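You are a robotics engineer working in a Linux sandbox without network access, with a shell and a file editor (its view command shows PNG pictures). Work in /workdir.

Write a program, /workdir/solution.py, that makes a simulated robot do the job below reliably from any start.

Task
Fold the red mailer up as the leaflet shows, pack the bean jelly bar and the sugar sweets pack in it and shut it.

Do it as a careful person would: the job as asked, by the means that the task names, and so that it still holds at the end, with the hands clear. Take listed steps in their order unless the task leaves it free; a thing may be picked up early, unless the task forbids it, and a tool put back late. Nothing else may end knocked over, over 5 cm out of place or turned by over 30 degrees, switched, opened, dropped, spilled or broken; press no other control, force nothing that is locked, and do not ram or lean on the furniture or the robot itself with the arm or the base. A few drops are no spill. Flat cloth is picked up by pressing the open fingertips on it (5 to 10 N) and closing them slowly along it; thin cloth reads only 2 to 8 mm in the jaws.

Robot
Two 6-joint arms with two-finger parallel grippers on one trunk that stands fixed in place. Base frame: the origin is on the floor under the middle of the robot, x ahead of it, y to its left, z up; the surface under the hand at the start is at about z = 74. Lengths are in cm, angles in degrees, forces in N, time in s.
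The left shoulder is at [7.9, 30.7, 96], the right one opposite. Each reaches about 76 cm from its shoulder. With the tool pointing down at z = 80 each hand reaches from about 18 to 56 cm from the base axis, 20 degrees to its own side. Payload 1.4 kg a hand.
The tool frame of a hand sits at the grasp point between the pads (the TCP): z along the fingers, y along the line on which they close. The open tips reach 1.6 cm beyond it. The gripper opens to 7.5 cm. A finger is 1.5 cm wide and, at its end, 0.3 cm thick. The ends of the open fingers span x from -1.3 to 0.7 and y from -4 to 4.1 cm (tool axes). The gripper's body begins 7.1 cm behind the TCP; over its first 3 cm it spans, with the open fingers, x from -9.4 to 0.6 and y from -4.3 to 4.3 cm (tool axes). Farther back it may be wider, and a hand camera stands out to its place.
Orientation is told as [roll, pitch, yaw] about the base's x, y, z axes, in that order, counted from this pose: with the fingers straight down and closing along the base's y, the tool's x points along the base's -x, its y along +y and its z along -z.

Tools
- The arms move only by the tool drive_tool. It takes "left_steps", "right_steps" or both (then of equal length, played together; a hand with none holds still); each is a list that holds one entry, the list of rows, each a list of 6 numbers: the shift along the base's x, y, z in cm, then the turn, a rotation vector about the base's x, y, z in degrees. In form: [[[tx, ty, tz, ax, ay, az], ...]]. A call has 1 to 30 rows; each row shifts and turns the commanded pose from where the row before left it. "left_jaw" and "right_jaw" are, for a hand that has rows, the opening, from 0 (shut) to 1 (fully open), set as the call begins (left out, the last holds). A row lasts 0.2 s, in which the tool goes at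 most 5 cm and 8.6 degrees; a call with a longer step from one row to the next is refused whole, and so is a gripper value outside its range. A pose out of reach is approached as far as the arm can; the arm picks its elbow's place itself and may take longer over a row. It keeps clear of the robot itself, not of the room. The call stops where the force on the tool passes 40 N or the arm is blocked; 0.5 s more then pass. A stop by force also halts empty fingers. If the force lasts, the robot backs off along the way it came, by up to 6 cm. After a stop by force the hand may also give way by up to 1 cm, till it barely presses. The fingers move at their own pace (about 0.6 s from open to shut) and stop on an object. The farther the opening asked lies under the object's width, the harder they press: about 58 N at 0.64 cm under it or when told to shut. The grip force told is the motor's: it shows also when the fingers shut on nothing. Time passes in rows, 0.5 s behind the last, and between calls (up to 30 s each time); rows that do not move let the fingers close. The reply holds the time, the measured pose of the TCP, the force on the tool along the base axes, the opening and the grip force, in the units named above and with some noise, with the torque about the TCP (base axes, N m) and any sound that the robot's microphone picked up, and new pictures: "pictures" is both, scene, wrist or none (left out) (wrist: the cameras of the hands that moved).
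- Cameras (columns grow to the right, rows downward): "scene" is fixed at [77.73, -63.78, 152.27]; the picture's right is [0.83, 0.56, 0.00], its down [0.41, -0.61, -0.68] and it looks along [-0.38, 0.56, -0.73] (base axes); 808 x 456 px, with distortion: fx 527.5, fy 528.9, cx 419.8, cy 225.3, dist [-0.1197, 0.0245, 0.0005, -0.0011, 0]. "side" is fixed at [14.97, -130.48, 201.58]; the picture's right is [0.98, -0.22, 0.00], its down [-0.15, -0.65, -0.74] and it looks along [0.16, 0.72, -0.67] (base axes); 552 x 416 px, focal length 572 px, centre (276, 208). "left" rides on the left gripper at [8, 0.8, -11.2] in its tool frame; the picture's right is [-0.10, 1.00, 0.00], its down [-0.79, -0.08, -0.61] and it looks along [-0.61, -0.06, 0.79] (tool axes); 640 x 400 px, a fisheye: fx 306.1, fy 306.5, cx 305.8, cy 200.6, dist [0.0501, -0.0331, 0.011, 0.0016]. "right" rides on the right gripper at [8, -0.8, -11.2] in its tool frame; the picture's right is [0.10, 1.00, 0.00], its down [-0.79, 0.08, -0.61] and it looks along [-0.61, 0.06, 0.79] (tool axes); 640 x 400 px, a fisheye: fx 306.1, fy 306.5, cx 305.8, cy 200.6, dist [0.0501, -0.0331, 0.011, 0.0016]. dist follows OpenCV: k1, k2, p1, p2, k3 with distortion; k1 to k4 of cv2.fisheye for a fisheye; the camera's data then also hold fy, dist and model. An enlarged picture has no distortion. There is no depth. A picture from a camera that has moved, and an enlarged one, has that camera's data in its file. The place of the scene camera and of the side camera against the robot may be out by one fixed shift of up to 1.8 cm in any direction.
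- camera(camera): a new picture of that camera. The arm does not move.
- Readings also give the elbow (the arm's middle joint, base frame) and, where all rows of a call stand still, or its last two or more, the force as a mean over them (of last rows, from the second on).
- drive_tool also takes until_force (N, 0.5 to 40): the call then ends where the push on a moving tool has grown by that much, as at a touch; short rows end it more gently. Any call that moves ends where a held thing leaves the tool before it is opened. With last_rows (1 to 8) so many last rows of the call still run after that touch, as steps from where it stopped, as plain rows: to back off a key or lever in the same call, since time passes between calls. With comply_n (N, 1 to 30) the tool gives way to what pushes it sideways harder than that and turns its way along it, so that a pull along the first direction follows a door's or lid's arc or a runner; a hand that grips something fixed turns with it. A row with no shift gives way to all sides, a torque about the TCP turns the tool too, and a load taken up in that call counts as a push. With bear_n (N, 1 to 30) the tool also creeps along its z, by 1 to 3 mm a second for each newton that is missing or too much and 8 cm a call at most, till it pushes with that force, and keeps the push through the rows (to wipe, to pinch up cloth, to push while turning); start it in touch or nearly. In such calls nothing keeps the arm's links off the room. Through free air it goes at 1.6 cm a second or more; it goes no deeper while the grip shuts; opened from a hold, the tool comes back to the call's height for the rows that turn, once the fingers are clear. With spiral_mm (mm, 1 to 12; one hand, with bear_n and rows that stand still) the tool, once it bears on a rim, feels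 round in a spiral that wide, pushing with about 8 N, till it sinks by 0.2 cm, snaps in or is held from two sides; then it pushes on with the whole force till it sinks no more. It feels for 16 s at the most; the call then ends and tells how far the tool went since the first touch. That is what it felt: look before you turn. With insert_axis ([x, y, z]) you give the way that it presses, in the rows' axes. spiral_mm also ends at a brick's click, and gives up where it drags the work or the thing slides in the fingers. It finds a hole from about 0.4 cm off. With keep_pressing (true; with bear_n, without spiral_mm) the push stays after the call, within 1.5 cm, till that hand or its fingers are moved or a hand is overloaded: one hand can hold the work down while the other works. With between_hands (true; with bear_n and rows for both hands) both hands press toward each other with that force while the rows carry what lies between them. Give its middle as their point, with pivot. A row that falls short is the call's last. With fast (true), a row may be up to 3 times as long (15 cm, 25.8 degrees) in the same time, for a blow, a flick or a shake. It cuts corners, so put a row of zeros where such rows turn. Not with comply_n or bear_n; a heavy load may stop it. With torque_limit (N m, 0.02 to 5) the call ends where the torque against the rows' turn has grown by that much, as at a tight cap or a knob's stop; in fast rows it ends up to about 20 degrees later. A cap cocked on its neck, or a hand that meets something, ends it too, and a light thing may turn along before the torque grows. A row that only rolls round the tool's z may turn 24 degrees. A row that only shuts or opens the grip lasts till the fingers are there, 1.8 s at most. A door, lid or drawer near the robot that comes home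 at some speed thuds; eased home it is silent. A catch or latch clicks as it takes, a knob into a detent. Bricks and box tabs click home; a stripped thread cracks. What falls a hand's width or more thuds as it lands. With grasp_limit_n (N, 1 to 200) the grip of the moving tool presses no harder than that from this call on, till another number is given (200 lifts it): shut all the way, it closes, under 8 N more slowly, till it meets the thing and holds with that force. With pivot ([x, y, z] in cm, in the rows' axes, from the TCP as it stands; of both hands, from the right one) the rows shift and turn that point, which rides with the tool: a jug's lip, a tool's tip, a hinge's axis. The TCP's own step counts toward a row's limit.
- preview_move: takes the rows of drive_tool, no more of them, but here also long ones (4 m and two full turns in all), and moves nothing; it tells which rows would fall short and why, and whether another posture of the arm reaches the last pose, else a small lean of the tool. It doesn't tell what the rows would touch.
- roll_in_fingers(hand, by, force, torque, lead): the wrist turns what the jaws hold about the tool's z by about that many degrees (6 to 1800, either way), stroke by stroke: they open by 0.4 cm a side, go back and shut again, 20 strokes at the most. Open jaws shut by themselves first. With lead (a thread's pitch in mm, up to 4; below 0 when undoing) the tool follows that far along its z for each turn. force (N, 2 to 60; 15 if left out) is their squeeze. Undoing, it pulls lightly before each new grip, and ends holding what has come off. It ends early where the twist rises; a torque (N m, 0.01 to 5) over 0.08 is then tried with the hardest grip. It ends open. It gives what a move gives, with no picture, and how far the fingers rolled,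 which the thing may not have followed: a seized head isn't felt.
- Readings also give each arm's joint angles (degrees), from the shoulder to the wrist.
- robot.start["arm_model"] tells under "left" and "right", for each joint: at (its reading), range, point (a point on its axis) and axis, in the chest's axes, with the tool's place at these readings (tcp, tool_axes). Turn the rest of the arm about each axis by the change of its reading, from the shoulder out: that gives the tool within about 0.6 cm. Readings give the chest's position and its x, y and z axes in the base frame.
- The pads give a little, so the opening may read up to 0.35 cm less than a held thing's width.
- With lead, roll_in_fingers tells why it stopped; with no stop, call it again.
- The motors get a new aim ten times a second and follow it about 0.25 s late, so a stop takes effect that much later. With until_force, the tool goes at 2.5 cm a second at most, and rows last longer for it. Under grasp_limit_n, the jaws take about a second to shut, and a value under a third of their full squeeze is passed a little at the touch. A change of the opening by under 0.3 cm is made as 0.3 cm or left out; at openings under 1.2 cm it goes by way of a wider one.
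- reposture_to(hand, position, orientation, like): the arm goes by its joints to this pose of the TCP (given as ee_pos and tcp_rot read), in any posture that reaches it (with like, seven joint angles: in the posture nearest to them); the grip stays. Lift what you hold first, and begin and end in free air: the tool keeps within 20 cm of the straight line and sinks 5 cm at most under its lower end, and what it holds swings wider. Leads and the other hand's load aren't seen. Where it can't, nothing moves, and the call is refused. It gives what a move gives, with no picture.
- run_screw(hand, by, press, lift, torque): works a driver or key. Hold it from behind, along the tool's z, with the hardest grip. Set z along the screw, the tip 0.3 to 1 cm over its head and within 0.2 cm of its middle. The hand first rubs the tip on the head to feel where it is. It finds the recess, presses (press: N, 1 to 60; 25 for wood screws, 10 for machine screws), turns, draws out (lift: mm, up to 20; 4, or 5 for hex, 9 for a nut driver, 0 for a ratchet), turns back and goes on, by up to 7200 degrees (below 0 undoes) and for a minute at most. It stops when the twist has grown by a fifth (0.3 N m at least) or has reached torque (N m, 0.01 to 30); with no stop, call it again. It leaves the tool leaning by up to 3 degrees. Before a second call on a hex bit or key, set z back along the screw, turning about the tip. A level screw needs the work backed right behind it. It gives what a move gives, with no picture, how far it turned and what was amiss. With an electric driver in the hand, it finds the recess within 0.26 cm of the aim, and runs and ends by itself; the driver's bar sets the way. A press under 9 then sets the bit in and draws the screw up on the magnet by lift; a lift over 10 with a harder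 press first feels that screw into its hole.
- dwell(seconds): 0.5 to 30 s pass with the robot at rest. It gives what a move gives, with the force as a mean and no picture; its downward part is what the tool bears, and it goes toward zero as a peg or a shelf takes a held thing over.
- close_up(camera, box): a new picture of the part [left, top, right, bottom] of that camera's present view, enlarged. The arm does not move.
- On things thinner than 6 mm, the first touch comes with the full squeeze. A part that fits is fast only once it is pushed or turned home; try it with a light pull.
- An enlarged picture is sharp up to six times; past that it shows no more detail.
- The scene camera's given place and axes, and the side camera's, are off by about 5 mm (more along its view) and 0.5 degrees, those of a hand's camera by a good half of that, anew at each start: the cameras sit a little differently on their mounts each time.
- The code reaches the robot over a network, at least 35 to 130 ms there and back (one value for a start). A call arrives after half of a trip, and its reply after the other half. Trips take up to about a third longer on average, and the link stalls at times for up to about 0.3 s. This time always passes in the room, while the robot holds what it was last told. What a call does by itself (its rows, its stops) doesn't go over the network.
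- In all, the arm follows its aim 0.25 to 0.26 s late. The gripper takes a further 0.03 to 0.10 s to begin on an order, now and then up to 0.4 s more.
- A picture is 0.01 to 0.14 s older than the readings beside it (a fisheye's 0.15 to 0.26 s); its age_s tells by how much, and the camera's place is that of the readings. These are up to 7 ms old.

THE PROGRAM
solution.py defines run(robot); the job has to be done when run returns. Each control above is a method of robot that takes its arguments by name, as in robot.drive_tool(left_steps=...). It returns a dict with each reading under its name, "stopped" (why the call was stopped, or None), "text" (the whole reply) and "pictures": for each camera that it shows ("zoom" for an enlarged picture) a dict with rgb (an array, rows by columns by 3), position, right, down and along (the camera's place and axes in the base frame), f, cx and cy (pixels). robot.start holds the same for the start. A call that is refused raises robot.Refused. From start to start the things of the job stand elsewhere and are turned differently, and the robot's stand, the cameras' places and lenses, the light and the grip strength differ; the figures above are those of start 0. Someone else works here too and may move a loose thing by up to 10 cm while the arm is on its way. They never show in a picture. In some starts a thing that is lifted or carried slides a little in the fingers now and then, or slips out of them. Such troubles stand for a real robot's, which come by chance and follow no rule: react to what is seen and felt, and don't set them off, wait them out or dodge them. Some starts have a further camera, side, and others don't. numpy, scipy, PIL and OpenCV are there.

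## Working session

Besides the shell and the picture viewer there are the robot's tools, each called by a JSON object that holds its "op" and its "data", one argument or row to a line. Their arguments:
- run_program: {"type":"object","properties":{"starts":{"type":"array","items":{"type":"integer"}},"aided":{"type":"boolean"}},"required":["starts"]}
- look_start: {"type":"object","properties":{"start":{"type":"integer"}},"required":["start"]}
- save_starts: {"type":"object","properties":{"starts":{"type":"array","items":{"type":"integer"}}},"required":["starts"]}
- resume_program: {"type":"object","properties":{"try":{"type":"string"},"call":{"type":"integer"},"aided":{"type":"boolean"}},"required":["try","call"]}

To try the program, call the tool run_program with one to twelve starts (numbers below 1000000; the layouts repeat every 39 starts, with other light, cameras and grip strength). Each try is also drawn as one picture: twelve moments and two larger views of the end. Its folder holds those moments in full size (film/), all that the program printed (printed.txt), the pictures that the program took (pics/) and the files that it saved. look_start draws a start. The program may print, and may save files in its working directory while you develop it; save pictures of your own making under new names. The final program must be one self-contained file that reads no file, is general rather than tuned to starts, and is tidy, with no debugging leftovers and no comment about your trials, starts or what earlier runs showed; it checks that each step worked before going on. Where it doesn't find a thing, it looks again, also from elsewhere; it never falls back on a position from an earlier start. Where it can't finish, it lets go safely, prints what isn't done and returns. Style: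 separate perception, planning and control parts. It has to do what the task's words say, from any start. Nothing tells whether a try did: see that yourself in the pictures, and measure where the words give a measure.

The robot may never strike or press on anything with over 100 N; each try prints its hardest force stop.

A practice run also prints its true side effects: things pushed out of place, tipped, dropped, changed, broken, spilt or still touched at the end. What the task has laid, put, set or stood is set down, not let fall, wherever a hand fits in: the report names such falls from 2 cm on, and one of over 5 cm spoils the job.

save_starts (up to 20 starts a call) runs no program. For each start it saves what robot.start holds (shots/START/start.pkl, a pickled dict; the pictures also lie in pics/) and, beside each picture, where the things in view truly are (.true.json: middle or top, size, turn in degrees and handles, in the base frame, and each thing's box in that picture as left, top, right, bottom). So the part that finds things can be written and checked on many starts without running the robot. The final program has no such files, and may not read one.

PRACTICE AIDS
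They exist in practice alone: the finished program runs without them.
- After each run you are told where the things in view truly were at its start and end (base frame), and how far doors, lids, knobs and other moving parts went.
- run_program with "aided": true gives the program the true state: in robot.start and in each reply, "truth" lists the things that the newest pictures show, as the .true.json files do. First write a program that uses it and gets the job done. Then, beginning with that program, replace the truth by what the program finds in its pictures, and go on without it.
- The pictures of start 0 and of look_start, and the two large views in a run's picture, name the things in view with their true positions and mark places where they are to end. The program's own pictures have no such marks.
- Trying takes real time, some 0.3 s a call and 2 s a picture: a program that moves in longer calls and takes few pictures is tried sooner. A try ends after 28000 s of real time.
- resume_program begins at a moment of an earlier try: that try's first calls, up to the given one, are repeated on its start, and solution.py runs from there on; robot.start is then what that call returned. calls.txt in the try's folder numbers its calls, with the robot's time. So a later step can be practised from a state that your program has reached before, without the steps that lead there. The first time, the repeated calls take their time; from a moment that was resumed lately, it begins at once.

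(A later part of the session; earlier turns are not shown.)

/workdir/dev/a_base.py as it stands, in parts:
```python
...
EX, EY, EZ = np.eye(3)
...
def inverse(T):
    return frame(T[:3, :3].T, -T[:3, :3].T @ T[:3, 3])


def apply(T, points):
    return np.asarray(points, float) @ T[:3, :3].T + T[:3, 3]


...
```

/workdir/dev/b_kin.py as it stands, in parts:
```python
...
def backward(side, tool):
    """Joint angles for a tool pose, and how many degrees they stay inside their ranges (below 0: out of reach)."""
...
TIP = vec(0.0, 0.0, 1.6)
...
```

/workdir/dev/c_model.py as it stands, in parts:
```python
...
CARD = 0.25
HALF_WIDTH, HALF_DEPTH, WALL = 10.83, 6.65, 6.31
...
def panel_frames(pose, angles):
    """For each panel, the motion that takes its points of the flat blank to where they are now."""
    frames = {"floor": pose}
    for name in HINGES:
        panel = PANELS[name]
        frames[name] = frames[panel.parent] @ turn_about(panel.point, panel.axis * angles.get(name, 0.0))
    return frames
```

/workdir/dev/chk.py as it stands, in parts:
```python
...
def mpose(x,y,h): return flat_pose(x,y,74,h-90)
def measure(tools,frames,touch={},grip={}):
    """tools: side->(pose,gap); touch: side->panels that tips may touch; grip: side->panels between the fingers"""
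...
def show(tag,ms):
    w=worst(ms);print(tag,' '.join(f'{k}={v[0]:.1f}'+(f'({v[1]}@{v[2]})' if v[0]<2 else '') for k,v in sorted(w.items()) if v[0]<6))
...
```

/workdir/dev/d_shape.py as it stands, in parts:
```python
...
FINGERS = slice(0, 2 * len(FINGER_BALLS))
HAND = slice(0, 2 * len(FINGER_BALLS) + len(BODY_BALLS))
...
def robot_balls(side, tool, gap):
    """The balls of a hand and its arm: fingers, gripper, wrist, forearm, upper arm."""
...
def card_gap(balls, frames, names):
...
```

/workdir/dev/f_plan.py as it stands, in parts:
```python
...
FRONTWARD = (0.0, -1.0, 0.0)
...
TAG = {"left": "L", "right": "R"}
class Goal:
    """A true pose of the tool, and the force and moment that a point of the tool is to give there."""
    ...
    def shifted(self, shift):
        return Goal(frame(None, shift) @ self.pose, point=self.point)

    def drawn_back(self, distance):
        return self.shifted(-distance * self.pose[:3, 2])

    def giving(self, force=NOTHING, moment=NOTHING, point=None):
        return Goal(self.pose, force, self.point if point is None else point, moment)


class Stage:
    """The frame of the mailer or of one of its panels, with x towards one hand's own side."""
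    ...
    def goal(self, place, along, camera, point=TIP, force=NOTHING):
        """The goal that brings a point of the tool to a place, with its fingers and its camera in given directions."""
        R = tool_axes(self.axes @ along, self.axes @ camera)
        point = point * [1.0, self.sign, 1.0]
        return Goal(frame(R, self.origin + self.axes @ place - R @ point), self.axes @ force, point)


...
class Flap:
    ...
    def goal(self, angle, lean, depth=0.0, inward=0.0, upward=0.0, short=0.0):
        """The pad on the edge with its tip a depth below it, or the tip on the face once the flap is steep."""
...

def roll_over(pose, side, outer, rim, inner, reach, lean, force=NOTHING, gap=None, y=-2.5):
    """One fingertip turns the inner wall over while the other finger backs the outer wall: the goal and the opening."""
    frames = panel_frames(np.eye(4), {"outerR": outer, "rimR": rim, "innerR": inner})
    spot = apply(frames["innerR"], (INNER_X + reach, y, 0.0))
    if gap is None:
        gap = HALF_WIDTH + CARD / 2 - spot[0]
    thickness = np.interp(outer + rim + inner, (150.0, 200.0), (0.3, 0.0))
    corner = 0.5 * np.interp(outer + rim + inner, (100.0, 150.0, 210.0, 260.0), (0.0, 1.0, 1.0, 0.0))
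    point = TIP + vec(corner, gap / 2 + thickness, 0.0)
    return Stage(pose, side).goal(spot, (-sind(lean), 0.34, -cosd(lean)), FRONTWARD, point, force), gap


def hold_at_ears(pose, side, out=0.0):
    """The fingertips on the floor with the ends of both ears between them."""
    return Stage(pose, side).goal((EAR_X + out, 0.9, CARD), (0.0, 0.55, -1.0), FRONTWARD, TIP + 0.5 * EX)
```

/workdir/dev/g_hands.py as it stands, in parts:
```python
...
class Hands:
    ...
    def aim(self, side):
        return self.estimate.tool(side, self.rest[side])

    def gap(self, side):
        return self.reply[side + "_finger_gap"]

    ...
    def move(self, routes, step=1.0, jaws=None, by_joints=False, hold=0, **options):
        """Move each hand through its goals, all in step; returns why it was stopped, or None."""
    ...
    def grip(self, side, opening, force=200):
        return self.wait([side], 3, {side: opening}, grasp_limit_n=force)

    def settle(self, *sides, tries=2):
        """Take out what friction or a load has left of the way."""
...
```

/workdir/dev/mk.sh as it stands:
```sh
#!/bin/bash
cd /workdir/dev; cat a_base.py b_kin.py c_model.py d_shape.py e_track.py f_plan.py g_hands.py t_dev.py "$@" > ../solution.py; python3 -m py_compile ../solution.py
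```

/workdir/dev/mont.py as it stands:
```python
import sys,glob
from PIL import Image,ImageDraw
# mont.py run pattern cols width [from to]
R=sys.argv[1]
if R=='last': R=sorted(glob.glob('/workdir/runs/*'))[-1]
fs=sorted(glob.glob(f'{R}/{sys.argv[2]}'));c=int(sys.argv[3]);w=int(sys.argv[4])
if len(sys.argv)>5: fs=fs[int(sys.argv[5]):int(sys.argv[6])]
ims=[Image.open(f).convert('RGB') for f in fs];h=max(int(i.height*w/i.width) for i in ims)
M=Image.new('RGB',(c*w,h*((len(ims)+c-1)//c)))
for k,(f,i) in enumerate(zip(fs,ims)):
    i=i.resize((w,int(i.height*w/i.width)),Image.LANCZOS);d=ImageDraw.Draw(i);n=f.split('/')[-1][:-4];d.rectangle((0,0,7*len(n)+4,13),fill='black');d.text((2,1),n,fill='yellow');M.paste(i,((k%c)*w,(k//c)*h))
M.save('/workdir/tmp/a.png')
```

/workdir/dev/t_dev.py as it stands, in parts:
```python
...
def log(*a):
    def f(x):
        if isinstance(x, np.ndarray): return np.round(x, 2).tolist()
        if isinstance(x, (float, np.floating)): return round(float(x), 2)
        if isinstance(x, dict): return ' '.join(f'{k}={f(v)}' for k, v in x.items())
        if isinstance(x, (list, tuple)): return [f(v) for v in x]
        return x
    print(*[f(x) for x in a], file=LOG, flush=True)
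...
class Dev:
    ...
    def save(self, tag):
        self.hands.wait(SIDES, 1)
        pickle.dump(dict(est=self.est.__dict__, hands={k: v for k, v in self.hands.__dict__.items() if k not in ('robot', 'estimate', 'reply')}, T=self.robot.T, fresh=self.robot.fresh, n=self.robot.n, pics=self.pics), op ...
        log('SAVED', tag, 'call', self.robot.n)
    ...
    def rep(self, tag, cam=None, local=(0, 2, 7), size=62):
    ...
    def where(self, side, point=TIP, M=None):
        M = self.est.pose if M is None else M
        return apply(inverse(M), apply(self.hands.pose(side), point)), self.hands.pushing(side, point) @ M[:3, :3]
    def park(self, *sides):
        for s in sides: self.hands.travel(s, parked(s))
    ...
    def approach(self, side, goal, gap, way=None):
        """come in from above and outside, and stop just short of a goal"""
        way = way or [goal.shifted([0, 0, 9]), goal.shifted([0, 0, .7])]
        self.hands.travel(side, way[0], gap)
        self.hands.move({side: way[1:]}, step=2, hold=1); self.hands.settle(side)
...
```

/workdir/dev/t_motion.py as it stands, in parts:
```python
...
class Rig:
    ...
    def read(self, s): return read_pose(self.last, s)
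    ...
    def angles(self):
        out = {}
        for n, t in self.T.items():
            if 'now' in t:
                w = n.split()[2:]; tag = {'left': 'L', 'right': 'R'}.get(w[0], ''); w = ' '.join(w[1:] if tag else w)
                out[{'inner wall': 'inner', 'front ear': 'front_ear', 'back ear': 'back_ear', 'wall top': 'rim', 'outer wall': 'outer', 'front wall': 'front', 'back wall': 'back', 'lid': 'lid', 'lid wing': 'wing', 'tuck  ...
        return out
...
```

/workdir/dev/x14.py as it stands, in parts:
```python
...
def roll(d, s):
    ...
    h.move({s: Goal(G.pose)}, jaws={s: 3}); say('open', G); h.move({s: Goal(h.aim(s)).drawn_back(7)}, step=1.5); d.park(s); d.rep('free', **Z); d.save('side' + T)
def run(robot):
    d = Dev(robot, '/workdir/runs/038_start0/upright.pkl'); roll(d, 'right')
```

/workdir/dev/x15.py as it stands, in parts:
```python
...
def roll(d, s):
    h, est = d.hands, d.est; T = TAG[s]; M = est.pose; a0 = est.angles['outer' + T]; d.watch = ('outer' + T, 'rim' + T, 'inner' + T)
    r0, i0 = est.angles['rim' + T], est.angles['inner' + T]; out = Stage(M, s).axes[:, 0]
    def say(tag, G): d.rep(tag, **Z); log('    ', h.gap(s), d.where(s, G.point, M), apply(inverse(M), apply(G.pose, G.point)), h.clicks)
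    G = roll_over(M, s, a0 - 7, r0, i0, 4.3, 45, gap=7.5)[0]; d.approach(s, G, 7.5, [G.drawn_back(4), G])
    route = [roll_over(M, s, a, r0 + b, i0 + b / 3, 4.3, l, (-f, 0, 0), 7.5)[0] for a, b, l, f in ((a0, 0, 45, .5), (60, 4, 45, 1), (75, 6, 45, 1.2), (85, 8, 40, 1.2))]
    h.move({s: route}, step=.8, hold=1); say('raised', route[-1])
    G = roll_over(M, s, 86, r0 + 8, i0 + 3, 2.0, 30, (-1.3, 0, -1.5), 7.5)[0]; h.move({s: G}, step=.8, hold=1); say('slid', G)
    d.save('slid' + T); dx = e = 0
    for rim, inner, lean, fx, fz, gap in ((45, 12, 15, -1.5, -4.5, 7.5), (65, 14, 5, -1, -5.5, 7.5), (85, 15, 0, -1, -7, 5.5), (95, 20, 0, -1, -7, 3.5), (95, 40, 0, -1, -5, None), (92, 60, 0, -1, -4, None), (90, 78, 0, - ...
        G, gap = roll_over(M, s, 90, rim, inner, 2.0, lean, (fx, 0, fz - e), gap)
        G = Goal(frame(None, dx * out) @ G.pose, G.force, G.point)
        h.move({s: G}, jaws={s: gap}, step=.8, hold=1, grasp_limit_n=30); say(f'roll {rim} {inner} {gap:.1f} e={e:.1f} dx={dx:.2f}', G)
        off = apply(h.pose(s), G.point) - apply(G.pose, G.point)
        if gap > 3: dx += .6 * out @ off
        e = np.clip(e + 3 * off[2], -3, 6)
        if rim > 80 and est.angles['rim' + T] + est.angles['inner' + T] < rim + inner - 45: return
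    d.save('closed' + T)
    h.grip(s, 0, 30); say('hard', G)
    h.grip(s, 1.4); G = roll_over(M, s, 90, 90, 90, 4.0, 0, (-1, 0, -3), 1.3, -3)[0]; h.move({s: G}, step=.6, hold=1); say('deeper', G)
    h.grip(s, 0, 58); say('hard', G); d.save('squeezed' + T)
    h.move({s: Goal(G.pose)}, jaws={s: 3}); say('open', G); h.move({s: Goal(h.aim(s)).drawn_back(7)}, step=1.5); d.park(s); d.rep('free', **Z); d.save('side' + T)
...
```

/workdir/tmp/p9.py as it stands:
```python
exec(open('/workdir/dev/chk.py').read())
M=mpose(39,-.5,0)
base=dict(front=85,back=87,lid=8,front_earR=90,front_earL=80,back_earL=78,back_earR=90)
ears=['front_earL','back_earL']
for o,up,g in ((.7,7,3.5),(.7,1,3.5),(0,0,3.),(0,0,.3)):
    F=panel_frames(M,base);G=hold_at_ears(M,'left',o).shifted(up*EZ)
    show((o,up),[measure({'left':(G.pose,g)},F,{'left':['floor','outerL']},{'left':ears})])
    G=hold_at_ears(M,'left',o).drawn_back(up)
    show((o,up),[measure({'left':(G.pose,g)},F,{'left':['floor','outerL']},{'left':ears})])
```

View /workdir/start0/pics/000_scene.png

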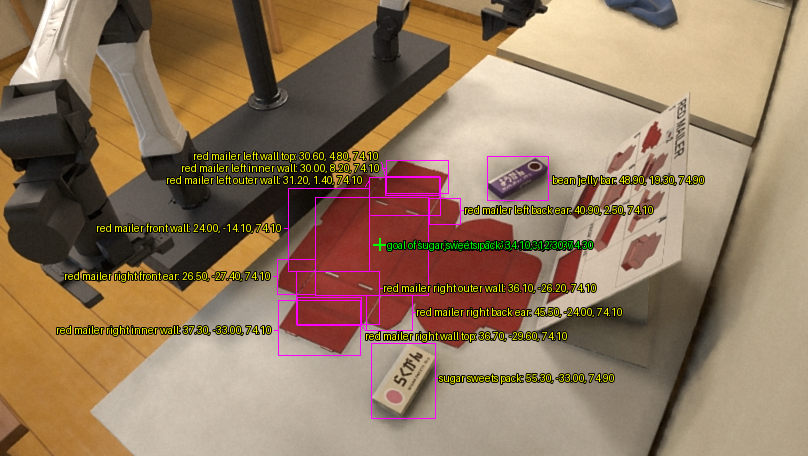

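```bash
cd /workdir; python3 - <<'E'
s=open('dev/x14.py').read()
s=s[:s.index('def run(robot)')]
s+='''def clamp(d, s, delta=None):
    h, est = d.hands, d.est; M = est.pose; T = TAG[s]; d.watch = ('front', 'back', 'front_ear' + T, 'back_ear' + T)
    G = hold_at_ears(M, s, .7); d.approach(s, G, 3.5, [G.drawn_back(8), G.shifted(.6 * EZ)]); d.rep('over ears', **Z)
    G = hold_at_ears(M, s, .2); h.move({s: [G.shifted(.5 * EZ), G.giving(-3 * EZ)]}, step=.5, hold=1); z0 = d.where(s, G.point, M)[0][2]; log('touch', d.where(s, G.point, M))
    delta = delta or 6.15 * np.radians(min(87.5 - est.angles['back'], 91 - est.angles['front']))
    h.move({s: G.shifted((delta + z0 - CARD) * EZ)}, step=.5, hold=1); h.settle(s); log('up', delta, d.where(s, G.point, M))
    h.grip(s, 0, 40); d.rep('gripped', **Z); log('  ', h.gap(s), d.where(s, G.point, M))
    h.move({s: [G, G.giving(-20 * EZ)]}, step=.5, hold=2); d.rep('clamped', **Z); log('  ', h.gap(s), d.where(s, G.point, M))
def run(robot):
    d = Dev(robot, '/workdir/runs/038_start0/upright.pkl')
    g = Goal(d.hands.aim('left')); d.hands.move({'left': [g, g.shifted(.7 * EZ), g.shifted(.7 * EZ).drawn_back(9)]}, step=2)
    clamp(d, 'left'); d.save('clamped'); roll(d, 'right')
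'''
open('dev/x16.py','w').write(s)
E
sed -i 's/(EAR_X + out, 0.9, CARD), (0.0, 0.55, -1.0)/(EAR_X + out, 0.9, CARD), (0.0, 0.62, -1.0)/' dev/f_plan.py; dev/mk.sh x16.py; python3 tmp/p9.py
```

```text
(0.7, 7) lcard=0.4(lid:25@0)
(0.7, 7) lcard=4.3 lslack=5.7 ltrunk=3.2
(0.7, 1) lcard=1.0(lid:25@0) ltrunk=5.9
(0.7, 1) lcard=1.5(lid:25@0) ltable=6.0 ltrunk=5.4
(0, 0) lcard=1.0(lid:25@0) ltable=5.1 ltrunk=5.9
(0, 0) lcard=1.0(lid:25@0) ltable=5.1 ltrunk=5.9
(0, 0) lcard=1.0(lid:25@0) ltable=5.1 ltrunk=5.9
(0, 0) lcard=1.0(lid:25@0) ltable=5.1 ltrunk=5.9
```

{"op": "resume_program", "data": {
  "try": "038_start0",
  "call": 263,
  "aided": true
}}

```text
start 0: the program ran to its end; ended at 669 s after 58 calls; force stops 0; side effects: gift is still touched; gift left front ear is still touched; gift left back ear is still touched; gift left side is still touched; picture: runs/048_start0/film.png
truly, at the start (base frame, cm): red mailer middle [33.7, -12.4, 74.1], turned -80.0 degrees; bean jelly bar middle [48.9, 19.3, 74.9], turned 72.0 degrees; red mailer inside top [34.1, -12.3, 74.3], turned -80.0 degrees; sugar sweets pack middle [55.3, -33.0, 74.9], turned 94.0 degrees; red mailer right inner wall middle [37.3, -33.0, 74.1], turned to 0.0 degrees (shut 90.0, open 0.0); red mailer right front ear middle [26.5, -27.4, 74.1], turned to -0.0 degrees (shut 90.0, open 0.0); red mailer right wall top middle [36.7, -29.6, 74.1], turned to 0.0 degrees (shut 90.0, open 0.0); red mailer right outer wall middle [36.1, -26.2, 74.1], turned to 0.0 degrees (shut 90.0, open 0.0); red mailer left inner wall middle [30.0, 8.2, 74.1], turned to 0.0 degrees (shut 90.0, open 0.0); red mailer left wall top middle [30.6, 4.8, 74.1], turned to 0.0 degrees (shut 90.0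, open 0.0); red mailer right back ear middle [45.5, -24.0, 74.1], turned to 0.0 degrees (shut 90.0, open 0.0); red mailer left outer wall middle [31.2, 1.4, 74.1], turned to 0.0 degrees (shut 90.0, open 0.0); red mailer left back ear middle [40.9, 2.5, 74.1], turned to 0.0 degrees (shut 90.0, open 0.0); red mailer front wall middle [24.0, -14.1, 74.1], turned to 0.0 degrees (shut 90.0, open 0.0)
truly, at the end (base frame, cm): red mailer middle [39.8, -0.9, 74.1], turned -88.0 degrees; bean jelly bar middle [51.7, 27.9, 74.9], turned 86.0 degrees; red mailer inside top [40.2, -0.8, 74.3], turned -88.0 degrees; sugar sweets pack middle [55.3, -33.0, 74.9], turned 94.0 degrees; red mailer left outer wall middle [39.4, 13.1, 74.1], turned to 0.0 degrees (shut 90.0, open 0.0); red mailer left back ear middle [43.3, 9.9, 77.3], turned to 86.7 degrees (shut 90.0, open 0.0); red mailer left front ear middle [35.6, 9.7, 77.4], turned to 86.2 degrees (shut 90.0, open 0.0); red mailer left wall top middle [39.3, 16.6, 74.1], turned to -0.0 degrees (shut 90.0, open 0.0); red mailer left inner wall middle [39.2, 20.1, 74.2], turned to 0.1 degrees (shut 90.0, open 0.0); red mailer left lid wing middle [45.8, 11.4, 87.1], turned to 1.3 degrees (shut 90.0, open 0.0); red mailer back wall middle [46.7, -0.6, 77.3], turned to 86.5 degrees (shut 90.0, open 0.0); red mailer front wall middle [32.9, -1.1, 77.3], turned to 85.9 degrees (shut 90.0, open 0.0); red mailer lid middle [46.2, -0.7, 86.9], turned to 8.7 degrees (shut 90.0, open 0.0); red mailer right back ear middle [44.0, -11.5, 77.3], turned to 84.5 degrees (shut 90.0, open 0.0); red mailer right front ear middle [36.2, -11.8, 77.4], turned to 84.0 degrees (shut 90.0, open 0.0); red mailer tuck flap middle [45.3, -0.7, 96.1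], turned to 1.5 degrees (shut 90.0, open 0.0)
truly, parts that move: red mailer right inner wall turns from 90 (shut) to 0 (open) degrees: 0 at the start, 0 to 66.3 on the way, 36.2 at the end; red mailer right front ear turns from 90 (shut) to 0 (open) degrees: -0 at the start, -0 to 91.1 on the way, 84 at the end; red mailer right wall top turns from 90 (shut) to 0 (open) degrees: 0 at the start, 0 to 100 on the way, 59.6 at the end; red mailer right outer wall turns from 90 (shut) to 0 (open) degrees: 0 at the start, 0 to 90.4 on the way, 54 at the end; red mailer left inner wall turns from 90 (shut) to 0 (open) degrees: 0 at the start, 0 to 0.1 on the way, 0.1 at the end; red mailer left wall top turns from 90 (shut) to 0 (open) degrees: 0 at the start, 0 to 0 on the way, -0 at the end; red mailer right back ear turns from 90 (shut) to 0 (open) degrees: 0 at the start, 0 to 90 on the way, 84.5 at the end; red mailer left outer wall turns from 90 (shut) to 0 (open) degrees: 0 at the start, 0 to 0 on the way, 0 at the end
```

```bash
cd /workdir; cat runs/048_start0/log.txt; python3 dev/mont.py last 'pics/*zoom.png' 4 400
```

```text
[269] over ears: [39.0, -0.5, 74.0, -0.6, 0.0] front=84.9 back=82.1 lid=9.4 front_earR=82.0 back_earR=77.0 outerR=27.1 rimR=16.4 front_earL=76.9 back_earL=75.7
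touch [[-10.68, 1.06, 0.21], [0.63, 2.0, -6.47]]
up 0.58 [[-10.76, 0.85, 0.76], [-0.1, -0.53, 0.93]]
[275] gripped: [39.5, -0.7, 74.0, 2.5, 0.0] front_earL=85.8 back_earL=86.9
   0.24 [[-10.68, 0.81, 0.77], [-0.32, -0.81, 1.38]]
[277] clamped: [40.0, -0.9, 74.0, 2.3, 0.0] back=86.5
   0.24 [[-10.65, 0.54, -0.24], [-0.15, 0.67, -21.07]]
SAVED clamped call 278
[284] raised: [39.9, -0.9, 74.0, 2.2, 0.0] front_earR=88.9 back_earR=89.1 outerR=86.1 rimR=23.2 innerR=4.0
     7.42 [[9.58, -2.42, 11.21], [-2.7, 0.76, -1.56]] [9.57, -2.5, 11.04] 0
[286] slid: [39.9, -0.9, 74.0, 2.2, 0.0] 
     7.42 [[10.27, -2.28, 9.13], [-2.33, 0.52, -2.79]] [10.31, -2.5, 8.92] 0
SAVED slidR call 287
[289] roll 45 12 7.5 e=0.0 dx=0.00: [39.9, -0.9, 74.0, 2.2, 0.0] outerR=90.4 rimR=44.4 innerR=9.4
     7.42 [[9.18, -2.62, 7.98], [-3.04, 0.38, -6.33]] [8.74, -2.5, 8.1] 0
[291] roll 65 14 7.5 e=-0.3 dx=0.27: [39.9, -0.9, 74.0, 2.2, 0.0] rimR=66.6 innerR=12.2
     7.42 [[8.87, -2.63, 7.2], [-2.26, 0.51, -8.04]] [8.54, -2.5, 7.22] 0
  [292] the right forearm leant on something, up to 5 N
[293] roll 85 15 5.5 e=-0.4 dx=0.46: [39.9, -0.9, 74.0, 2.3, 0.0] rimR=93.9 innerR=8.1
     5.48 [[8.93, -2.56, 6.4], [-1.65, 0.53, -10.11]] [8.63, -2.5, 6.26] 0
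  [294] the right forearm leant on something, up to 10 N
[295] roll 95 20 3.5 e=0.0 dx=0.64: [40.0, -0.9, 74.0, 2.6, 0.0] outerR=88.5 rimR=96.2
     3.59 [[8.6, -1.64, 6.26], [-0.99, 0.16, -11.42]] [8.93, -2.5, 5.63] 0
  [296] the right forearm leant on something, up to 9 N
[297] roll 95 40 2.3 e=1.9 dx=0.44: [40.0, -0.9, 74.0, 2.6, 0.0] front_earR=91.0 outerR=90.4 rimR=98.6 innerR=9.9
     2.35 [[8.71, -1.3, 6.12], [-1.03, 0.15, -11.74]] [9.09, -2.5, 5.04] 0
  [298] the right forearm leant on something, up to 13 N
[299] roll 92 60 1.9 e=5.1 dx=0.44: [40.0, -0.9, 74.0, 2.7, 0.0] innerR=14.0
     1.97 [[9.14, -1.09, 6.13], [-1.86, 1.04, -18.56]] [9.54, -2.5, 4.69] 0
  [300] the right forearm leant on something, up to 8 N
[301] roll 90 78 1.3 e=6.0 dx=0.44: [40.0, -0.9, 74.0, 2.7, 0.0] innerR=31.2
     1.51 [[9.6, -0.92, 6.1], [-1.91, 1.02, -18.41]] [10.06, -2.5, 4.49] 0
  [302] the right forearm leant on something, up to 9 N
[303] roll 90 90 0.9 e=6.0 dx=0.44: [40.0, -0.9, 74.0, 2.7, 0.0] innerR=58.3
     1.11 [[10.1, -0.89, 6.03], [-1.93, 0.9, -18.02]] [10.47, -2.5, 4.42] 0
SAVED closedR call 304
  [305] the right forearm leant on something, up to 14 N
[306] hard: [40.0, -0.9, 74.0, 2.7, 0.0] innerR=60.9
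     1.08 [[10.12, -0.88, 6.03], [-1.99, 0.93, -18.23]] [10.47, -2.5, 4.42] 0
  [307] the right forearm leant on something, up to 9 N
  [308] the right forearm leant on something, up to 15 N
[309] deeper: [40.0, -0.9, 74.0, 2.7, 0.0] innerR=49.1
     1.46 [[9.56, -0.6, 5.79], [-3.12, 2.38, -19.68]] [10.03, -3.0, 2.42] 0
  [310] the right forearm leant on something, up to 21 N
[311] hard: [40.0, -0.9, 74.0, 2.8, 0.0] rimR=94.4 innerR=66.3
     1.16 [[9.69, -0.57, 5.77], [-3.24, 2.18, -19.15]] [10.03, -3.0, 2.42] 0
  [312] the right forearm leant on something, up to 12 N
SAVED squeezedR call 312
  [313] the right forearm leant on something, up to 12 N
[314] open: [40.0, -0.9, 74.0, 2.8, 0.0] front_earR=89.5 outerR=88.9 rimR=80.1 innerR=45.8
     3.0 [[9.06, 0.58, 5.55], [-0.92, -0.68, -10.38]] [10.03, -3.0, 2.42] 0
  [315] the right forearm leant on something, up to 8 N
[320] free (unseen ['outerR', 'rimR', 'innerR']): [39.8, -0.9, 74.0, 1.8, 0.0] tuck=1.5 front_earR=84.0 back_earR=84.5
SAVED sideR call 321
```

View /workdir/tmp/a.png

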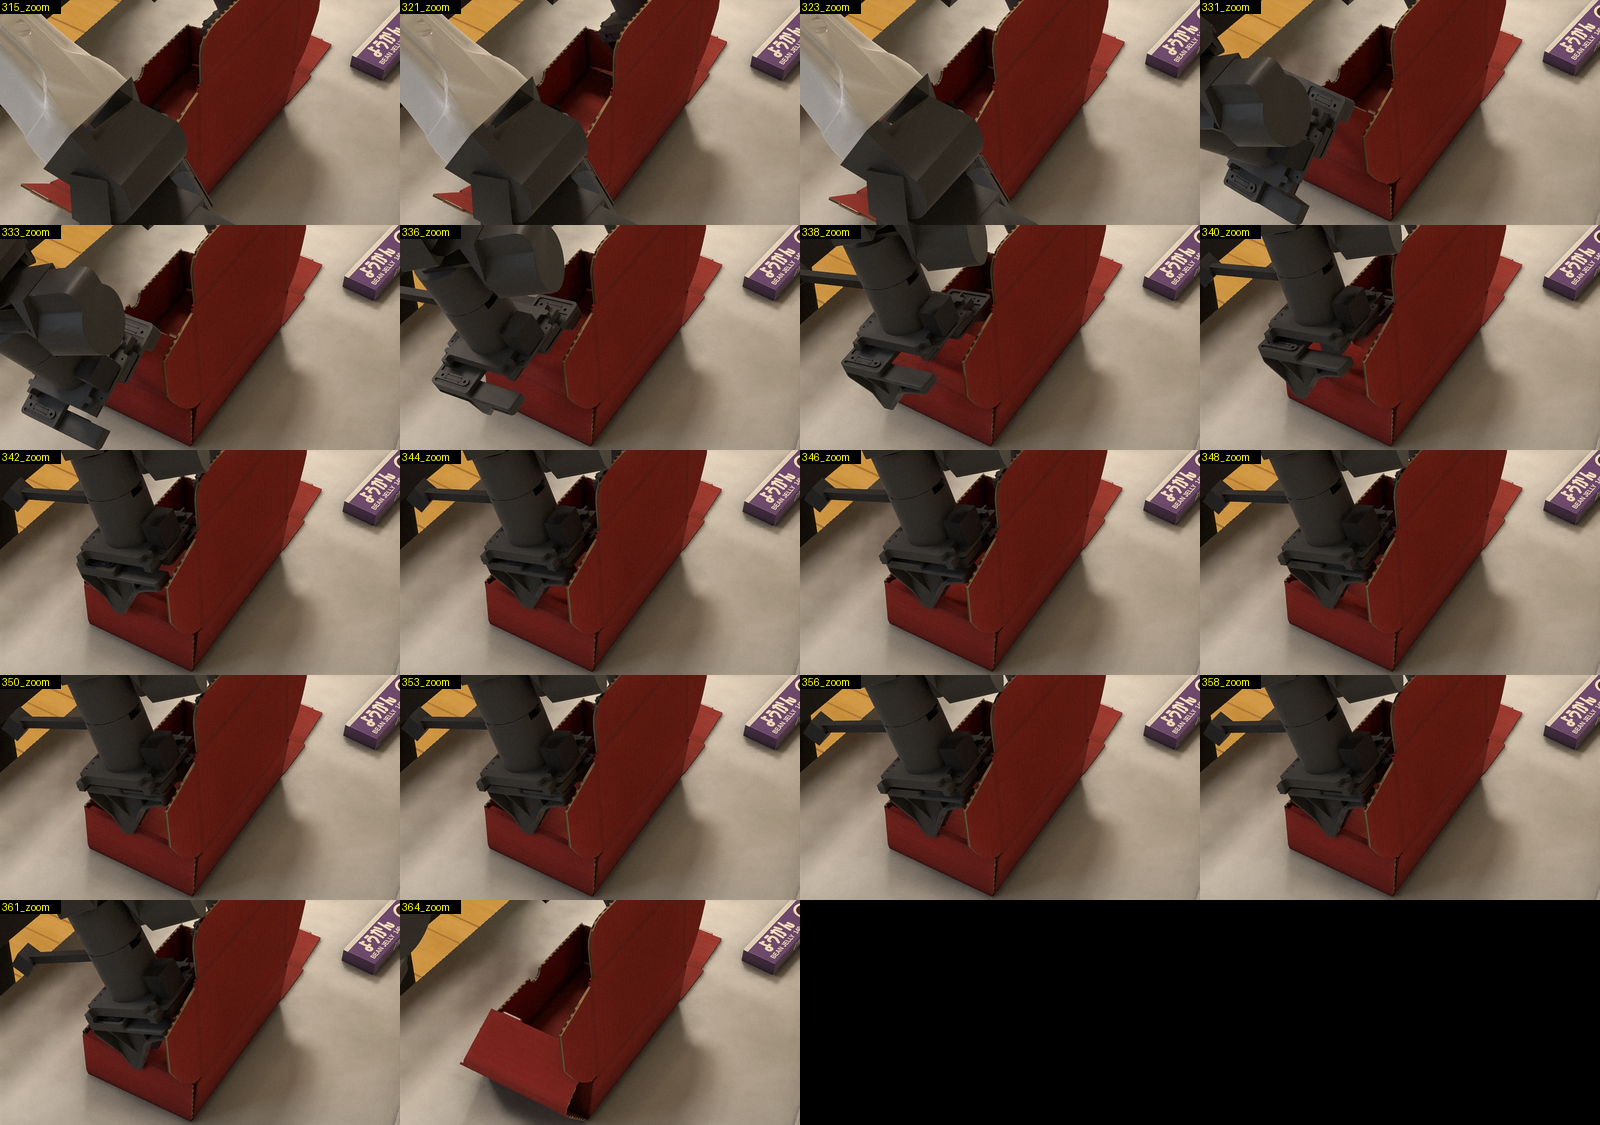

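```bash
cd /workdir; cat > tmp/p10.py <<'E'
exec(open('/workdir/dev/chk.py').read())
M=mpose(39.9,-.9,2.2)
base=dict(front=86,back=86.5,lid=8.7,front_earR=90,front_earL=86,back_earL=86,back_earR=90)
ears=['front_earL','back_earL']
H=hold_at_ears(M,'left',.2)
for rim,inner,lean,gap in ((45,12,15,7.5),(65,14,5,7.5),(85,15,0,5.5),(95,20,0,3.5),(90,90,0,None)):
    G,g=roll_over(M,'right',90,rim,inner,2.,lean,gap=gap)
    F=panel_frames(M,{**base,'outerR':90,'rimR':rim,'innerR':inner})
    show((rim,inner),[measure({'left':(H.pose,.25),'right':(G.pose,g)},F,{'left':['floor','outerL']},{'left':ears,'right':['outerR','rimR','innerR','front_earR','back_earR']})])
    a=robot_balls('left',H.pose,.25);b=robot_balls('right',G.pose,g)
    d=np.linalg.norm(a[:,None,:3]-b[None,:,:3],axis=2)-a[:,None,3]-b[None,:,3];i,j=np.unravel_index(d.argmin(),d.shape);print(i,j,HAND.stop,a[i].round(1),b[j].round(1), backward('left',H.pose)[0].round(), backward('right',G.pose)[0].round())
    print([ (round(float(card_gap(b[HAND.stop:],F,[n])),1),n) for n in ('lid','tuck','wingR')], card_gap(b[FINGERS.stop:HAND.stop],F,['lid','wingR']))
E
python3 tmp/p10.py; ls runs/048_start0/film; cat dev/b_kin.py
```

```text
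(45, 12) lcard=1.1(wingL:12@0) ltable=5.1 rcard=1.5(wingR:12@0)
48 11 47 [39.4  6.5 95.   3.4] [ 41.3 -11.   90.4   1.2] [ 35.  32. 122.  -0. 109.  33.] [ 20.  17. 123.  17.  82.  22.]
[(5.8, 'lid'), (5.0, 'tuck'), (7.7, 'wingR')] 2.2452014587073417
(65, 14) hands=5.9 lcard=1.1(wingL:12@0) ltable=5.1 rcard=1.5(lid:12@0)
48 12 47 [39.4  6.5 95.   3.4] [43.4 -9.  91.4  1.2] [ 35.  32. 122.  -0. 109.  33.] [ 26.  20. 118.  23.  93.  24.]
[(5.9, 'lid'), (2.3, 'tuck'), (6.5, 'wingR')] 1.8613606958688096
(85, 15) hands=5.0 lcard=1.1(wingL:12@0) ltable=5.1 rcard=0.9(tuck:48@0)
48 48 47 [39.4  6.5 95.   3.4] [ 41.5  -9.1 100.8   3.4] [ 35.  32. 122.  -0. 109.  33.] [ 30.  23. 114.  26.  99.  27.]
[(5.2, 'lid'), (0.9, 'tuck'), (4.9, 'wingR')] 1.8771133152686517
(95, 20) hands=4.4 lcard=1.1(wingL:12@0) ltable=5.1 rcard=0.7(tuck:48@0)
48 48 47 [39.4  6.5 95.   3.4] [ 41.5  -8.  100.2   3.4] [ 35.  32. 122.  -0. 109.  33.] [ 32.  25. 114.  25.  99.  28.]
[(4.7, 'lid'), (0.7, 'tuck'), (4.1, 'wingR')] 1.93387509308792
(90, 90) hands=4.4 lcard=1.1(wingL:12@0) ltable=5.1 rcard=1.0(tuck:48@0)
48 48 47 [39.4  6.5 95.   3.4] [41.  -8.5 98.8  3.4] [ 35.  32. 122.  -0. 109.  33.] [ 32.  26. 116.  21.  99.  28.]
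[(3.9, 'lid'), (1.0, 'tuck'), (3.5, 'wingR')] 2.529456031681356
00_608s.png
01_608s.png
02_608s.png
03_642s.png
04_642s.png
05_642s.png
06_642s.png
07_642s.png
08_642s.png
09_669s.png
10_669s.png
11_669s.png


# ----------------------------------------------------------------------------
# The arms: kinematics and shape
# ----------------------------------------------------------------------------
MIRROR = {"left": 1.0, "right": -1.0}
ARM_ROOT = {"left": vec(6.0, 30.0, 96.0), "right": vec(6.0, -30.0, 96.0)}
SHOULDER_OUT, UPPER_ARM, FOREARM, FOREARM_BEND = 2.0, 26.4, 25.22, 13.76
WRIST_LINK, HAND_LENGTH, HAND_CRANK = 7.4, 16.63, 4.4
JOINT_RANGE = np.array([[-148, 173], [-88, 118], [2, 175], [-88, 88], [2, 178], [-118, 118]], float)


def read_joints(reply, side):
    return np.delete(np.array(reply[side + "_joint angles"], float), 2)


def forward(side, q):
    """Tool pose and the points shoulder, elbow, end of forearm and wrist for six joint angles."""
    s = MIRROR[side]
    out = vec(cosd(q[0]), -s * sind(q[0]), 0.0)
    across = np.cross(EZ, out)

    def leaning(angle):
        return sind(angle) * out + cosd(angle) * EZ

    shoulder = ARM_ROOT[side] + SHOULDER_OUT * out
    elbow = shoulder + UPPER_ARM * leaning(q[1])
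    knuckle = elbow + FOREARM * leaning(q[1] + q[2] - FOREARM_BEND)
    pitch = q[1] + q[2] + q[3]
    wrist = knuckle + WRIST_LINK * leaning(pitch)
    z = cosd(q[4] - 90) * leaning(pitch) + s * sind(q[4] - 90) * across
    x = rotvec(-s * q[5] * z) @ leaning(pitch + 90)
    tool = frame(np.column_stack([x, np.cross(z, x), z]), wrist + HAND_LENGTH * z + HAND_CRANK * x)
    return tool, np.array([shoulder, elbow, knuckle, wrist])


def backward(side, tool):
    """Joint angles for a tool pose, and how many degrees they stay inside their ranges (below 0: out of reach)."""
    s = MIRROR[side]
    x, z = tool[:3, 0], tool[:3, 2]
    w = tool[:3, 3] - HAND_LENGTH * z - HAND_CRANK * x - ARM_ROOT[side]
    azimuth = np.arctan2(w[1], w[0])
    out = vec(np.cos(azimuth), np.sin(azimuth), 0.0)
    across = vec(-out[1], out[0], 0.0)
    pitch = np.arctan2(z @ out, z[2]) % (2 * np.pi)
    swing = np.degrees(np.arcsin(np.clip(s * (z @ across), -1, 1)))
    r = np.hypot(w[0], w[1]) - SHOULDER_OUT - WRIST_LINK * np.sin(pitch)
    h = w[2] - WRIST_LINK * np.cos(pitch)
    span = np.hypot(r, h)
    c = (span ** 2 - UPPER_ARM ** 2 - FOREARM ** 2) / (2 * UPPER_ARM * FOREARM)
    bend = np.arccos(np.clip(c, -1, 1))
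    lean = np.arctan2(r, h) - np.arctan2(FOREARM * np.sin(bend), UPPER_ARM + FOREARM * np.cos(bend))
    back = np.cos(pitch) * out - np.sin(pitch) * EZ
    roll = np.degrees(np.arctan2(-s * (x @ np.cross(z, back)), x @ back))
    q2, q3 = np.degrees(lean), np.degrees(bend) + FOREARM_BEND
    q = vec(-s * np.degrees(azimuth), q2, q3, np.degrees(pitch) - q2 - q3, 90 + swing, roll)
    slack = min(np.min(q - JOINT_RANGE[:, 0]), np.min(JOINT_RANGE[:, 1] - q),
                5.0 * (UPPER_ARM + FOREARM - 0.3 - span))
    return q, float(slack)


def jacobian(side, q):
    """Shift (cm) and turn (radians) of the tool for each radian of each joint."""
    tool = forward(side, q)[0]
    columns = []
    for step in np.eye(6) * 0.01:
        moved = forward(side, q + step)[0]
        spin = moved[:3, :3] @ tool[:3, :3].T
        columns.append(np.r_[moved[:3, 3] - tool[:3, 3], spin[2, 1], spin[0, 2], spin[1, 0]])
    return np.array(columns).T / np.radians(0.01)


JOINT_STIFFNESS = vec(80.0, 80.0, 80.0, 10.0, 10.0, 10.0)
TIP = vec(0.0, 0.0, 1.6)


def joint_lead(side, q, force, point=TIP, moment=(0.0, 0.0, 0.0)):
    """Degrees by which the aim of the soft joints must lead for a point of the tool to give a force and a moment."""
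    arm = forward(side, q)[0][:3, :3] @ point
    torque = jacobian(side, q).T @ np.r_[force, np.cross(arm, force) + moment] / 100.0
    return np.degrees(torque / JOINT_STIFFNESS)
```

View /workdir/runs/048_start0/film/06_642s.png

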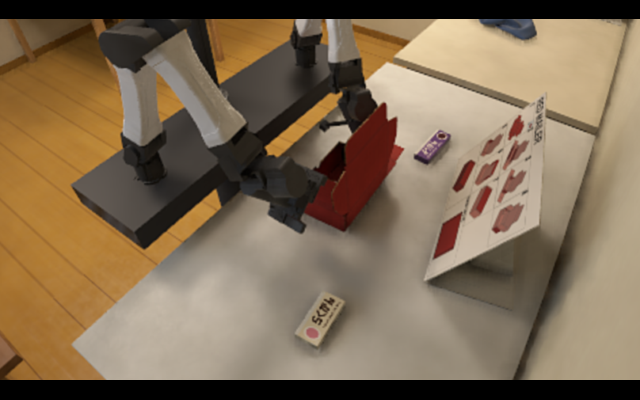

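```bash
cd /workdir; sed -i 's/(-sind(lean), 0.34, -cosd(lean))/(-sind(lean), 0.55, -cosd(lean))/; s/gap=None, y=-2.5)/gap=None, y=-1.0)/' dev/f_plan.py; python3 tmp/p10.py | grep -v '^48'; python3 - <<'E'
s=open('/workdir/dev/x16.py').read()
s=s[:s.index('def run(robot)')]
s=s.replace("1.3, -3)[0]","1.3, -.5)[0]")
s+='''def run(robot):
    d = Dev(robot, '/workdir/runs/048_start0/clamped.pkl'); roll(d, 'right')
'''
open('/workdir/dev/x17.py','w').write(s)
E
dev/mk.sh x17.py
```

```text
(45, 12) lcard=1.1(wingL:12@0) ltable=5.1 rcard=1.9(wingR:12@0) rslack=5.5
[(7.3, 'lid'), (6.4, 'tuck'), (9.1, 'wingR')] 3.1045413005267113
(65, 14) hands=5.8 lcard=1.1(wingL:12@0) ltable=5.1 rcard=1.8(lid:12@0)
[(7.4, 'lid'), (4.1, 'tuck'), (7.9, 'wingR')] 2.434493445699882
(85, 15) hands=5.1 lcard=1.1(wingL:12@0) ltable=5.1 rcard=1.9(lid:12@0)
[(6.8, 'lid'), (3.0, 'tuck'), (6.4, 'wingR')] 2.448500058361745
(95, 20) hands=4.4 lcard=1.1(wingL:12@0) ltable=5.1 rcard=1.9(lid:12@0)
[(6.3, 'lid'), (2.8, 'tuck'), (5.7, 'wingR')] 2.505261836180999
(90, 90) hands=4.5 lcard=1.1(wingL:12@0) ltable=5.1 rcard=2.5 rtrunk=5.6
[(5.6, 'lid'), (3.1, 'tuck'), (5.3, 'wingR')] 3.072960880834856
```

{"op": "resume_program", "data": {
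  "try": "048_start0",
  "call": 278,
  "aided": true
}}

```text
start 0: the program ran to its end; ended at 671 s after 43 calls; force stops 0; side effects: gift is still touched; gift left front ear is still touched; gift left back ear is still touched; gift left side is still touched; picture: runs/049_start0/film.png
truly, at the start (base frame, cm): red mailer middle [33.7, -12.4, 74.1], turned -80.0 degrees; bean jelly bar middle [48.9, 19.3, 74.9], turned 72.0 degrees; red mailer inside top [34.1, -12.3, 74.3], turned -80.0 degrees; sugar sweets pack middle [55.3, -33.0, 74.9], turned 94.0 degrees; red mailer right inner wall middle [37.3, -33.0, 74.1], turned to 0.0 degrees (shut 90.0, open 0.0); red mailer right front ear middle [26.5, -27.4, 74.1], turned to -0.0 degrees (shut 90.0, open 0.0); red mailer right wall top middle [36.7, -29.6, 74.1], turned to 0.0 degrees (shut 90.0, open 0.0); red mailer right outer wall middle [36.1, -26.2, 74.1], turned to 0.0 degrees (shut 90.0, open 0.0); red mailer left inner wall middle [30.0, 8.2, 74.1], turned to 0.0 degrees (shut 90.0, open 0.0); red mailer left wall top middle [30.6, 4.8, 74.1], turned to 0.0 degrees (shut 90.0, open 0.0); red mailer right back ear middle [45.5, -24.0, 74.1], turned to 0.0 degrees (shut 90.0, open 0.0); red mailer left outer wall middle [31.2, 1.4, 74.1], turned to 0.0 degrees (shut 90.0, open 0.0); red mailer left back ear middle [40.9, 2.5, 74.1], turned to 0.0 degrees (shut 90.0, open 0.0); red mailer front wall middle [24.0, -14.1, 74.1], turned to 0.0 degrees (shut 90.0, open 0.0)
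truly, at the end (base frame, cm): red mailer middle [40.0, -0.9, 74.1], turned -88.0 degrees; bean jelly bar middle [51.7, 27.9, 74.9], turned 86.0 degrees; red mailer inside top [40.4, -0.9, 74.3], turned -88.0 degrees; sugar sweets pack middle [55.3, -33.0, 74.9], turned 94.0 degrees; red mailer left outer wall middle [39.5, 13.1, 74.2], turned to 0.1 degrees (shut 90.0, open 0.0); red mailer left back ear middle [43.5, 9.9, 77.4], turned to 86.7 degrees (shut 90.0, open 0.0); red mailer left front ear middle [35.7, 9.7, 77.4], turned to 86.1 degrees (shut 90.0, open 0.0); red mailer left wall top middle [39.3, 16.6, 74.2], turned to -0.0 degrees (shut 90.0, open 0.0); red mailer left inner wall middle [39.2, 20.0, 74.2], turned to 0.1 degrees (shut 90.0, open 0.0); red mailer left lid wing middle [45.9, 11.4, 87.1], turned to 1.3 degrees (shut 90.0, open 0.0); red mailer back wall middle [46.9, -0.6, 77.3], turned to 86.2 degrees (shut 90.0, open 0.0); red mailer front wall middle [33.2, -1.2, 77.3], turned to 85.9 degrees (shut 90.0, open 0.0); red mailer lid middle [46.5, -0.6, 86.9], turned to 9.4 degrees (shut 90.0, open 0.0); red mailer right back ear middle [44.4, -11.5, 77.4], turned to 84.2 degrees (shut 90.0, open 0.0); red mailer right front ear middle [36.6, -11.8, 77.4], turned to 84.0 degrees (shut 90.0, open 0.0); red mailer right inner wall middle [40.5, -12.7, 81.3], turned to 41.0 degrees (shut 90.0, open 0.0)
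truly, parts that move: red mailer right inner wall turns from 90 (shut) to 0 (open) degrees: 0 at the start, 0 to 74 on the way, 41 at the end; red mailer right front ear turns from 90 (shut) to 0 (open) degrees: -0 at the start, -0 to 90.4 on the way, 84 at the end; red mailer right wall top turns from 90 (shut) to 0 (open) degrees: 0 at the start, 0 to 99.4 on the way, 60.8 at the end; red mailer right outer wall turns from 90 (shut) to 0 (open) degrees: 0 at the start, 0 to 90.4 on the way, 54.7 at the end; red mailer left inner wall turns from 90 (shut) to 0 (open) degrees: 0 at the start, 0 to 0.1 on the way, 0.1 at the end; red mailer left wall top turns from 90 (shut) to 0 (open) degrees: 0 at the start, 0 to 0 on the way, -0 at the end; red mailer right back ear turns from 90 (shut) to 0 (open) degrees: 0 at the start, 0 to 90 on the way, 84.2 at the end; red mailer left outer wall turns from 90 (shut) to 0 (open) degrees: 0 at the start, 0 to 0.1 on the way, 0.1 at the end
```

```bash
cd /workdir; cat runs/049_start0/log.txt
```

```text
[284] raised: [39.9, -0.9, 74.0, 2.2, 0.0] front=84.1 back=86.5 lid=9.4 front_earR=88.8 back_earR=89.1 outerR=85.8 rimR=23.4 innerR=4.1 front_earL=86.0 back_earL=86.7
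     7.42 [[9.59, -0.72, 11.38], [-3.4, 1.44, -2.17]] [9.57, -1.0, 11.04] 0
[286] slid: [39.9, -0.9, 74.0, 2.2, 0.0] outerR=87.5
     7.42 [[10.24, -0.78, 9.17], [-2.24, 0.74, -2.76]] [10.31, -1.0, 8.92] 0
SAVED slidR call 287
[289] roll 45 12 7.5 e=0.0 dx=0.00: [39.9, -0.9, 74.0, 2.2, 0.0] outerR=90.4 rimR=44.8 innerR=9.1
     7.42 [[9.25, -1.17, 7.95], [-3.91, 1.35, -8.13]] [8.74, -1.0, 8.1] 0
[291] roll 65 14 7.5 e=-0.5 dx=0.30: [39.9, -0.9, 74.0, 2.2, 0.0] rimR=66.1 innerR=11.8
     7.42 [[8.96, -1.19, 7.19], [-2.54, 1.41, -9.36]] [8.58, -1.0, 7.22] 0
[293] roll 85 15 5.5 e=-0.5 dx=0.53: [40.0, -0.9, 74.0, 2.2, 0.0] front_earR=90.4 rimR=98.6
     5.48 [[9.0, -1.16, 6.16], [-1.56, 0.88, -8.85]] [8.69, -1.0, 6.26] 0
[295] roll 95 20 3.5 e=-0.8 dx=0.72: [39.9, -0.9, 74.0, 2.2, 0.0] front=86.1 innerR=15.9
     3.59 [[8.54, -0.87, 5.75], [-0.57, 1.01, -8.99]] [9.0, -1.0, 5.63] 0
[297] roll 95 40 2.3 e=-0.5 dx=0.44: [39.9, -0.9, 74.0, 2.2, 0.0] innerR=23.3
     2.4 [[8.67, -0.74, 5.63], [-0.78, 1.56, -8.82]] [9.09, -1.0, 5.04] 0
  [298] stopped in row 2 (right hand): the held thing left the tool; the commanded pose is now the measured one
[299] roll 92 60 1.9 e=1.3 dx=0.44: [40.3, -0.9, 74.0, 2.2, 0.0] innerR=44.8
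     1.81 [[9.3, -0.23, 5.54], [0.0, 0.0, 0.0]] [9.54, -1.0, 4.69] 0
[301] roll 90 78 1.3 e=3.8 dx=0.44: [40.1, -0.9, 74.0, 2.8, 0.0] innerR=60.0
     1.38 [[9.63, -0.13, 5.42], [-1.26, 0.92, -11.23]] [10.05, -1.0, 4.49] 0
[303] roll 90 90 0.9 e=6.0 dx=0.44: [40.1, -0.9, 74.0, 2.8, 0.0] 
     1.32 [[10.02, -0.05, 5.42], [-1.18, 0.67, -12.65]] [10.46, -1.0, 4.42] 0
SAVED closedR call 304
[306] hard: [40.1, -0.9, 74.0, 2.8, 0.0] 
     1.32 [[10.02, -0.05, 5.42], [-1.18, 0.67, -12.65]] [10.46, -1.0, 4.42] 0
[309] deeper: [40.2, -0.8, 74.0, 3.0, 0.0] rimR=91.7 innerR=71.5
     1.78 [[9.49, -1.11, 3.6], [-0.94, 4.3, -12.07]] [10.02, -0.5, 2.42] 0
[311] hard: [40.2, -0.8, 74.0, 3.1, 0.0] rimR=90.3 innerR=73.2
     1.76 [[9.5, -1.11, 3.6], [-0.94, 4.28, -12.01]] [10.02, -0.5, 2.42] 0
SAVED squeezedR call 312
[314] open: [40.2, -0.8, 74.0, 3.1, 0.0] outerR=88.8 innerR=65.6
     3.05 [[9.38, -0.66, 2.88], [1.1, 1.73, -2.89]] [10.02, -0.5, 2.42] 0
[320] free (unseen ['outerR', 'rimR']): [40.0, -0.9, 74.0, 2.3, 0.0] front_earR=84.0 back_earR=84.2 innerR=41.0
SAVED sideR call 321
```

```bash
cd /workdir; python3 - <<'E'
s=open('/workdir/dev/x16.py').read()
s=s[:s.index('def run(robot)')]
s+='''def run(robot):
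    d = Dev(robot, '/workdir/runs/049_start0/squeezedR.pkl'); s = 'right'; h, est = d.hands, d.est; M = est.pose; T = 'R'; d.watch = ('outer' + T, 'rim' + T, 'inner' + T)
    def say(tag, G): d.rep(tag, **Z); log('    ', h.gap(s), d.where(s, G.point, M), apply(inverse(M), apply(G.pose, G.point)), h.clicks)
    def straddle(z, gap, fz=0): return Stage(M, s).goal((HALF_WIDTH + CARD / 2 - gap / 2, -.3, z), (0, .55, -1), FRONTWARD, TIP + .5 * EX, (0, 0, fz))
    G = straddle(3.3, 2.2); h.move({s: G}, jaws={s: 2.6}, step=.6, hold=1); say('loose', G)
    G = straddle(.7, 3.0, -1); h.move({s: G}, jaws={s: 3.2}, step=.6, hold=1); say('deep', G); d.save('deep')
    for f in (15, 30, 58):
        G = straddle(.7, 2.6 if h.gap(s) > 2 else h.gap(s)); h.move({s: G}, step=.6); h.grip(s, 0, f); say(f'squeeze {f}', G)
    G = straddle(.7, .9); h.move({s: G}, step=.6, hold=2); say('centred', G); d.save('squeezed')
    h.grip(s, 1.3); say('eased', G)
    h.grip(s, 3); say('open', G); h.move({s: Goal(h.aim(s)).drawn_back(9)}, step=1.5); d.park(s); d.rep('free', **Z); d.save('side' + T)
'''
open('/workdir/dev/x17.py','w').write(s)
E
dev/mk.sh x17.py
```

```text
(no output)
```

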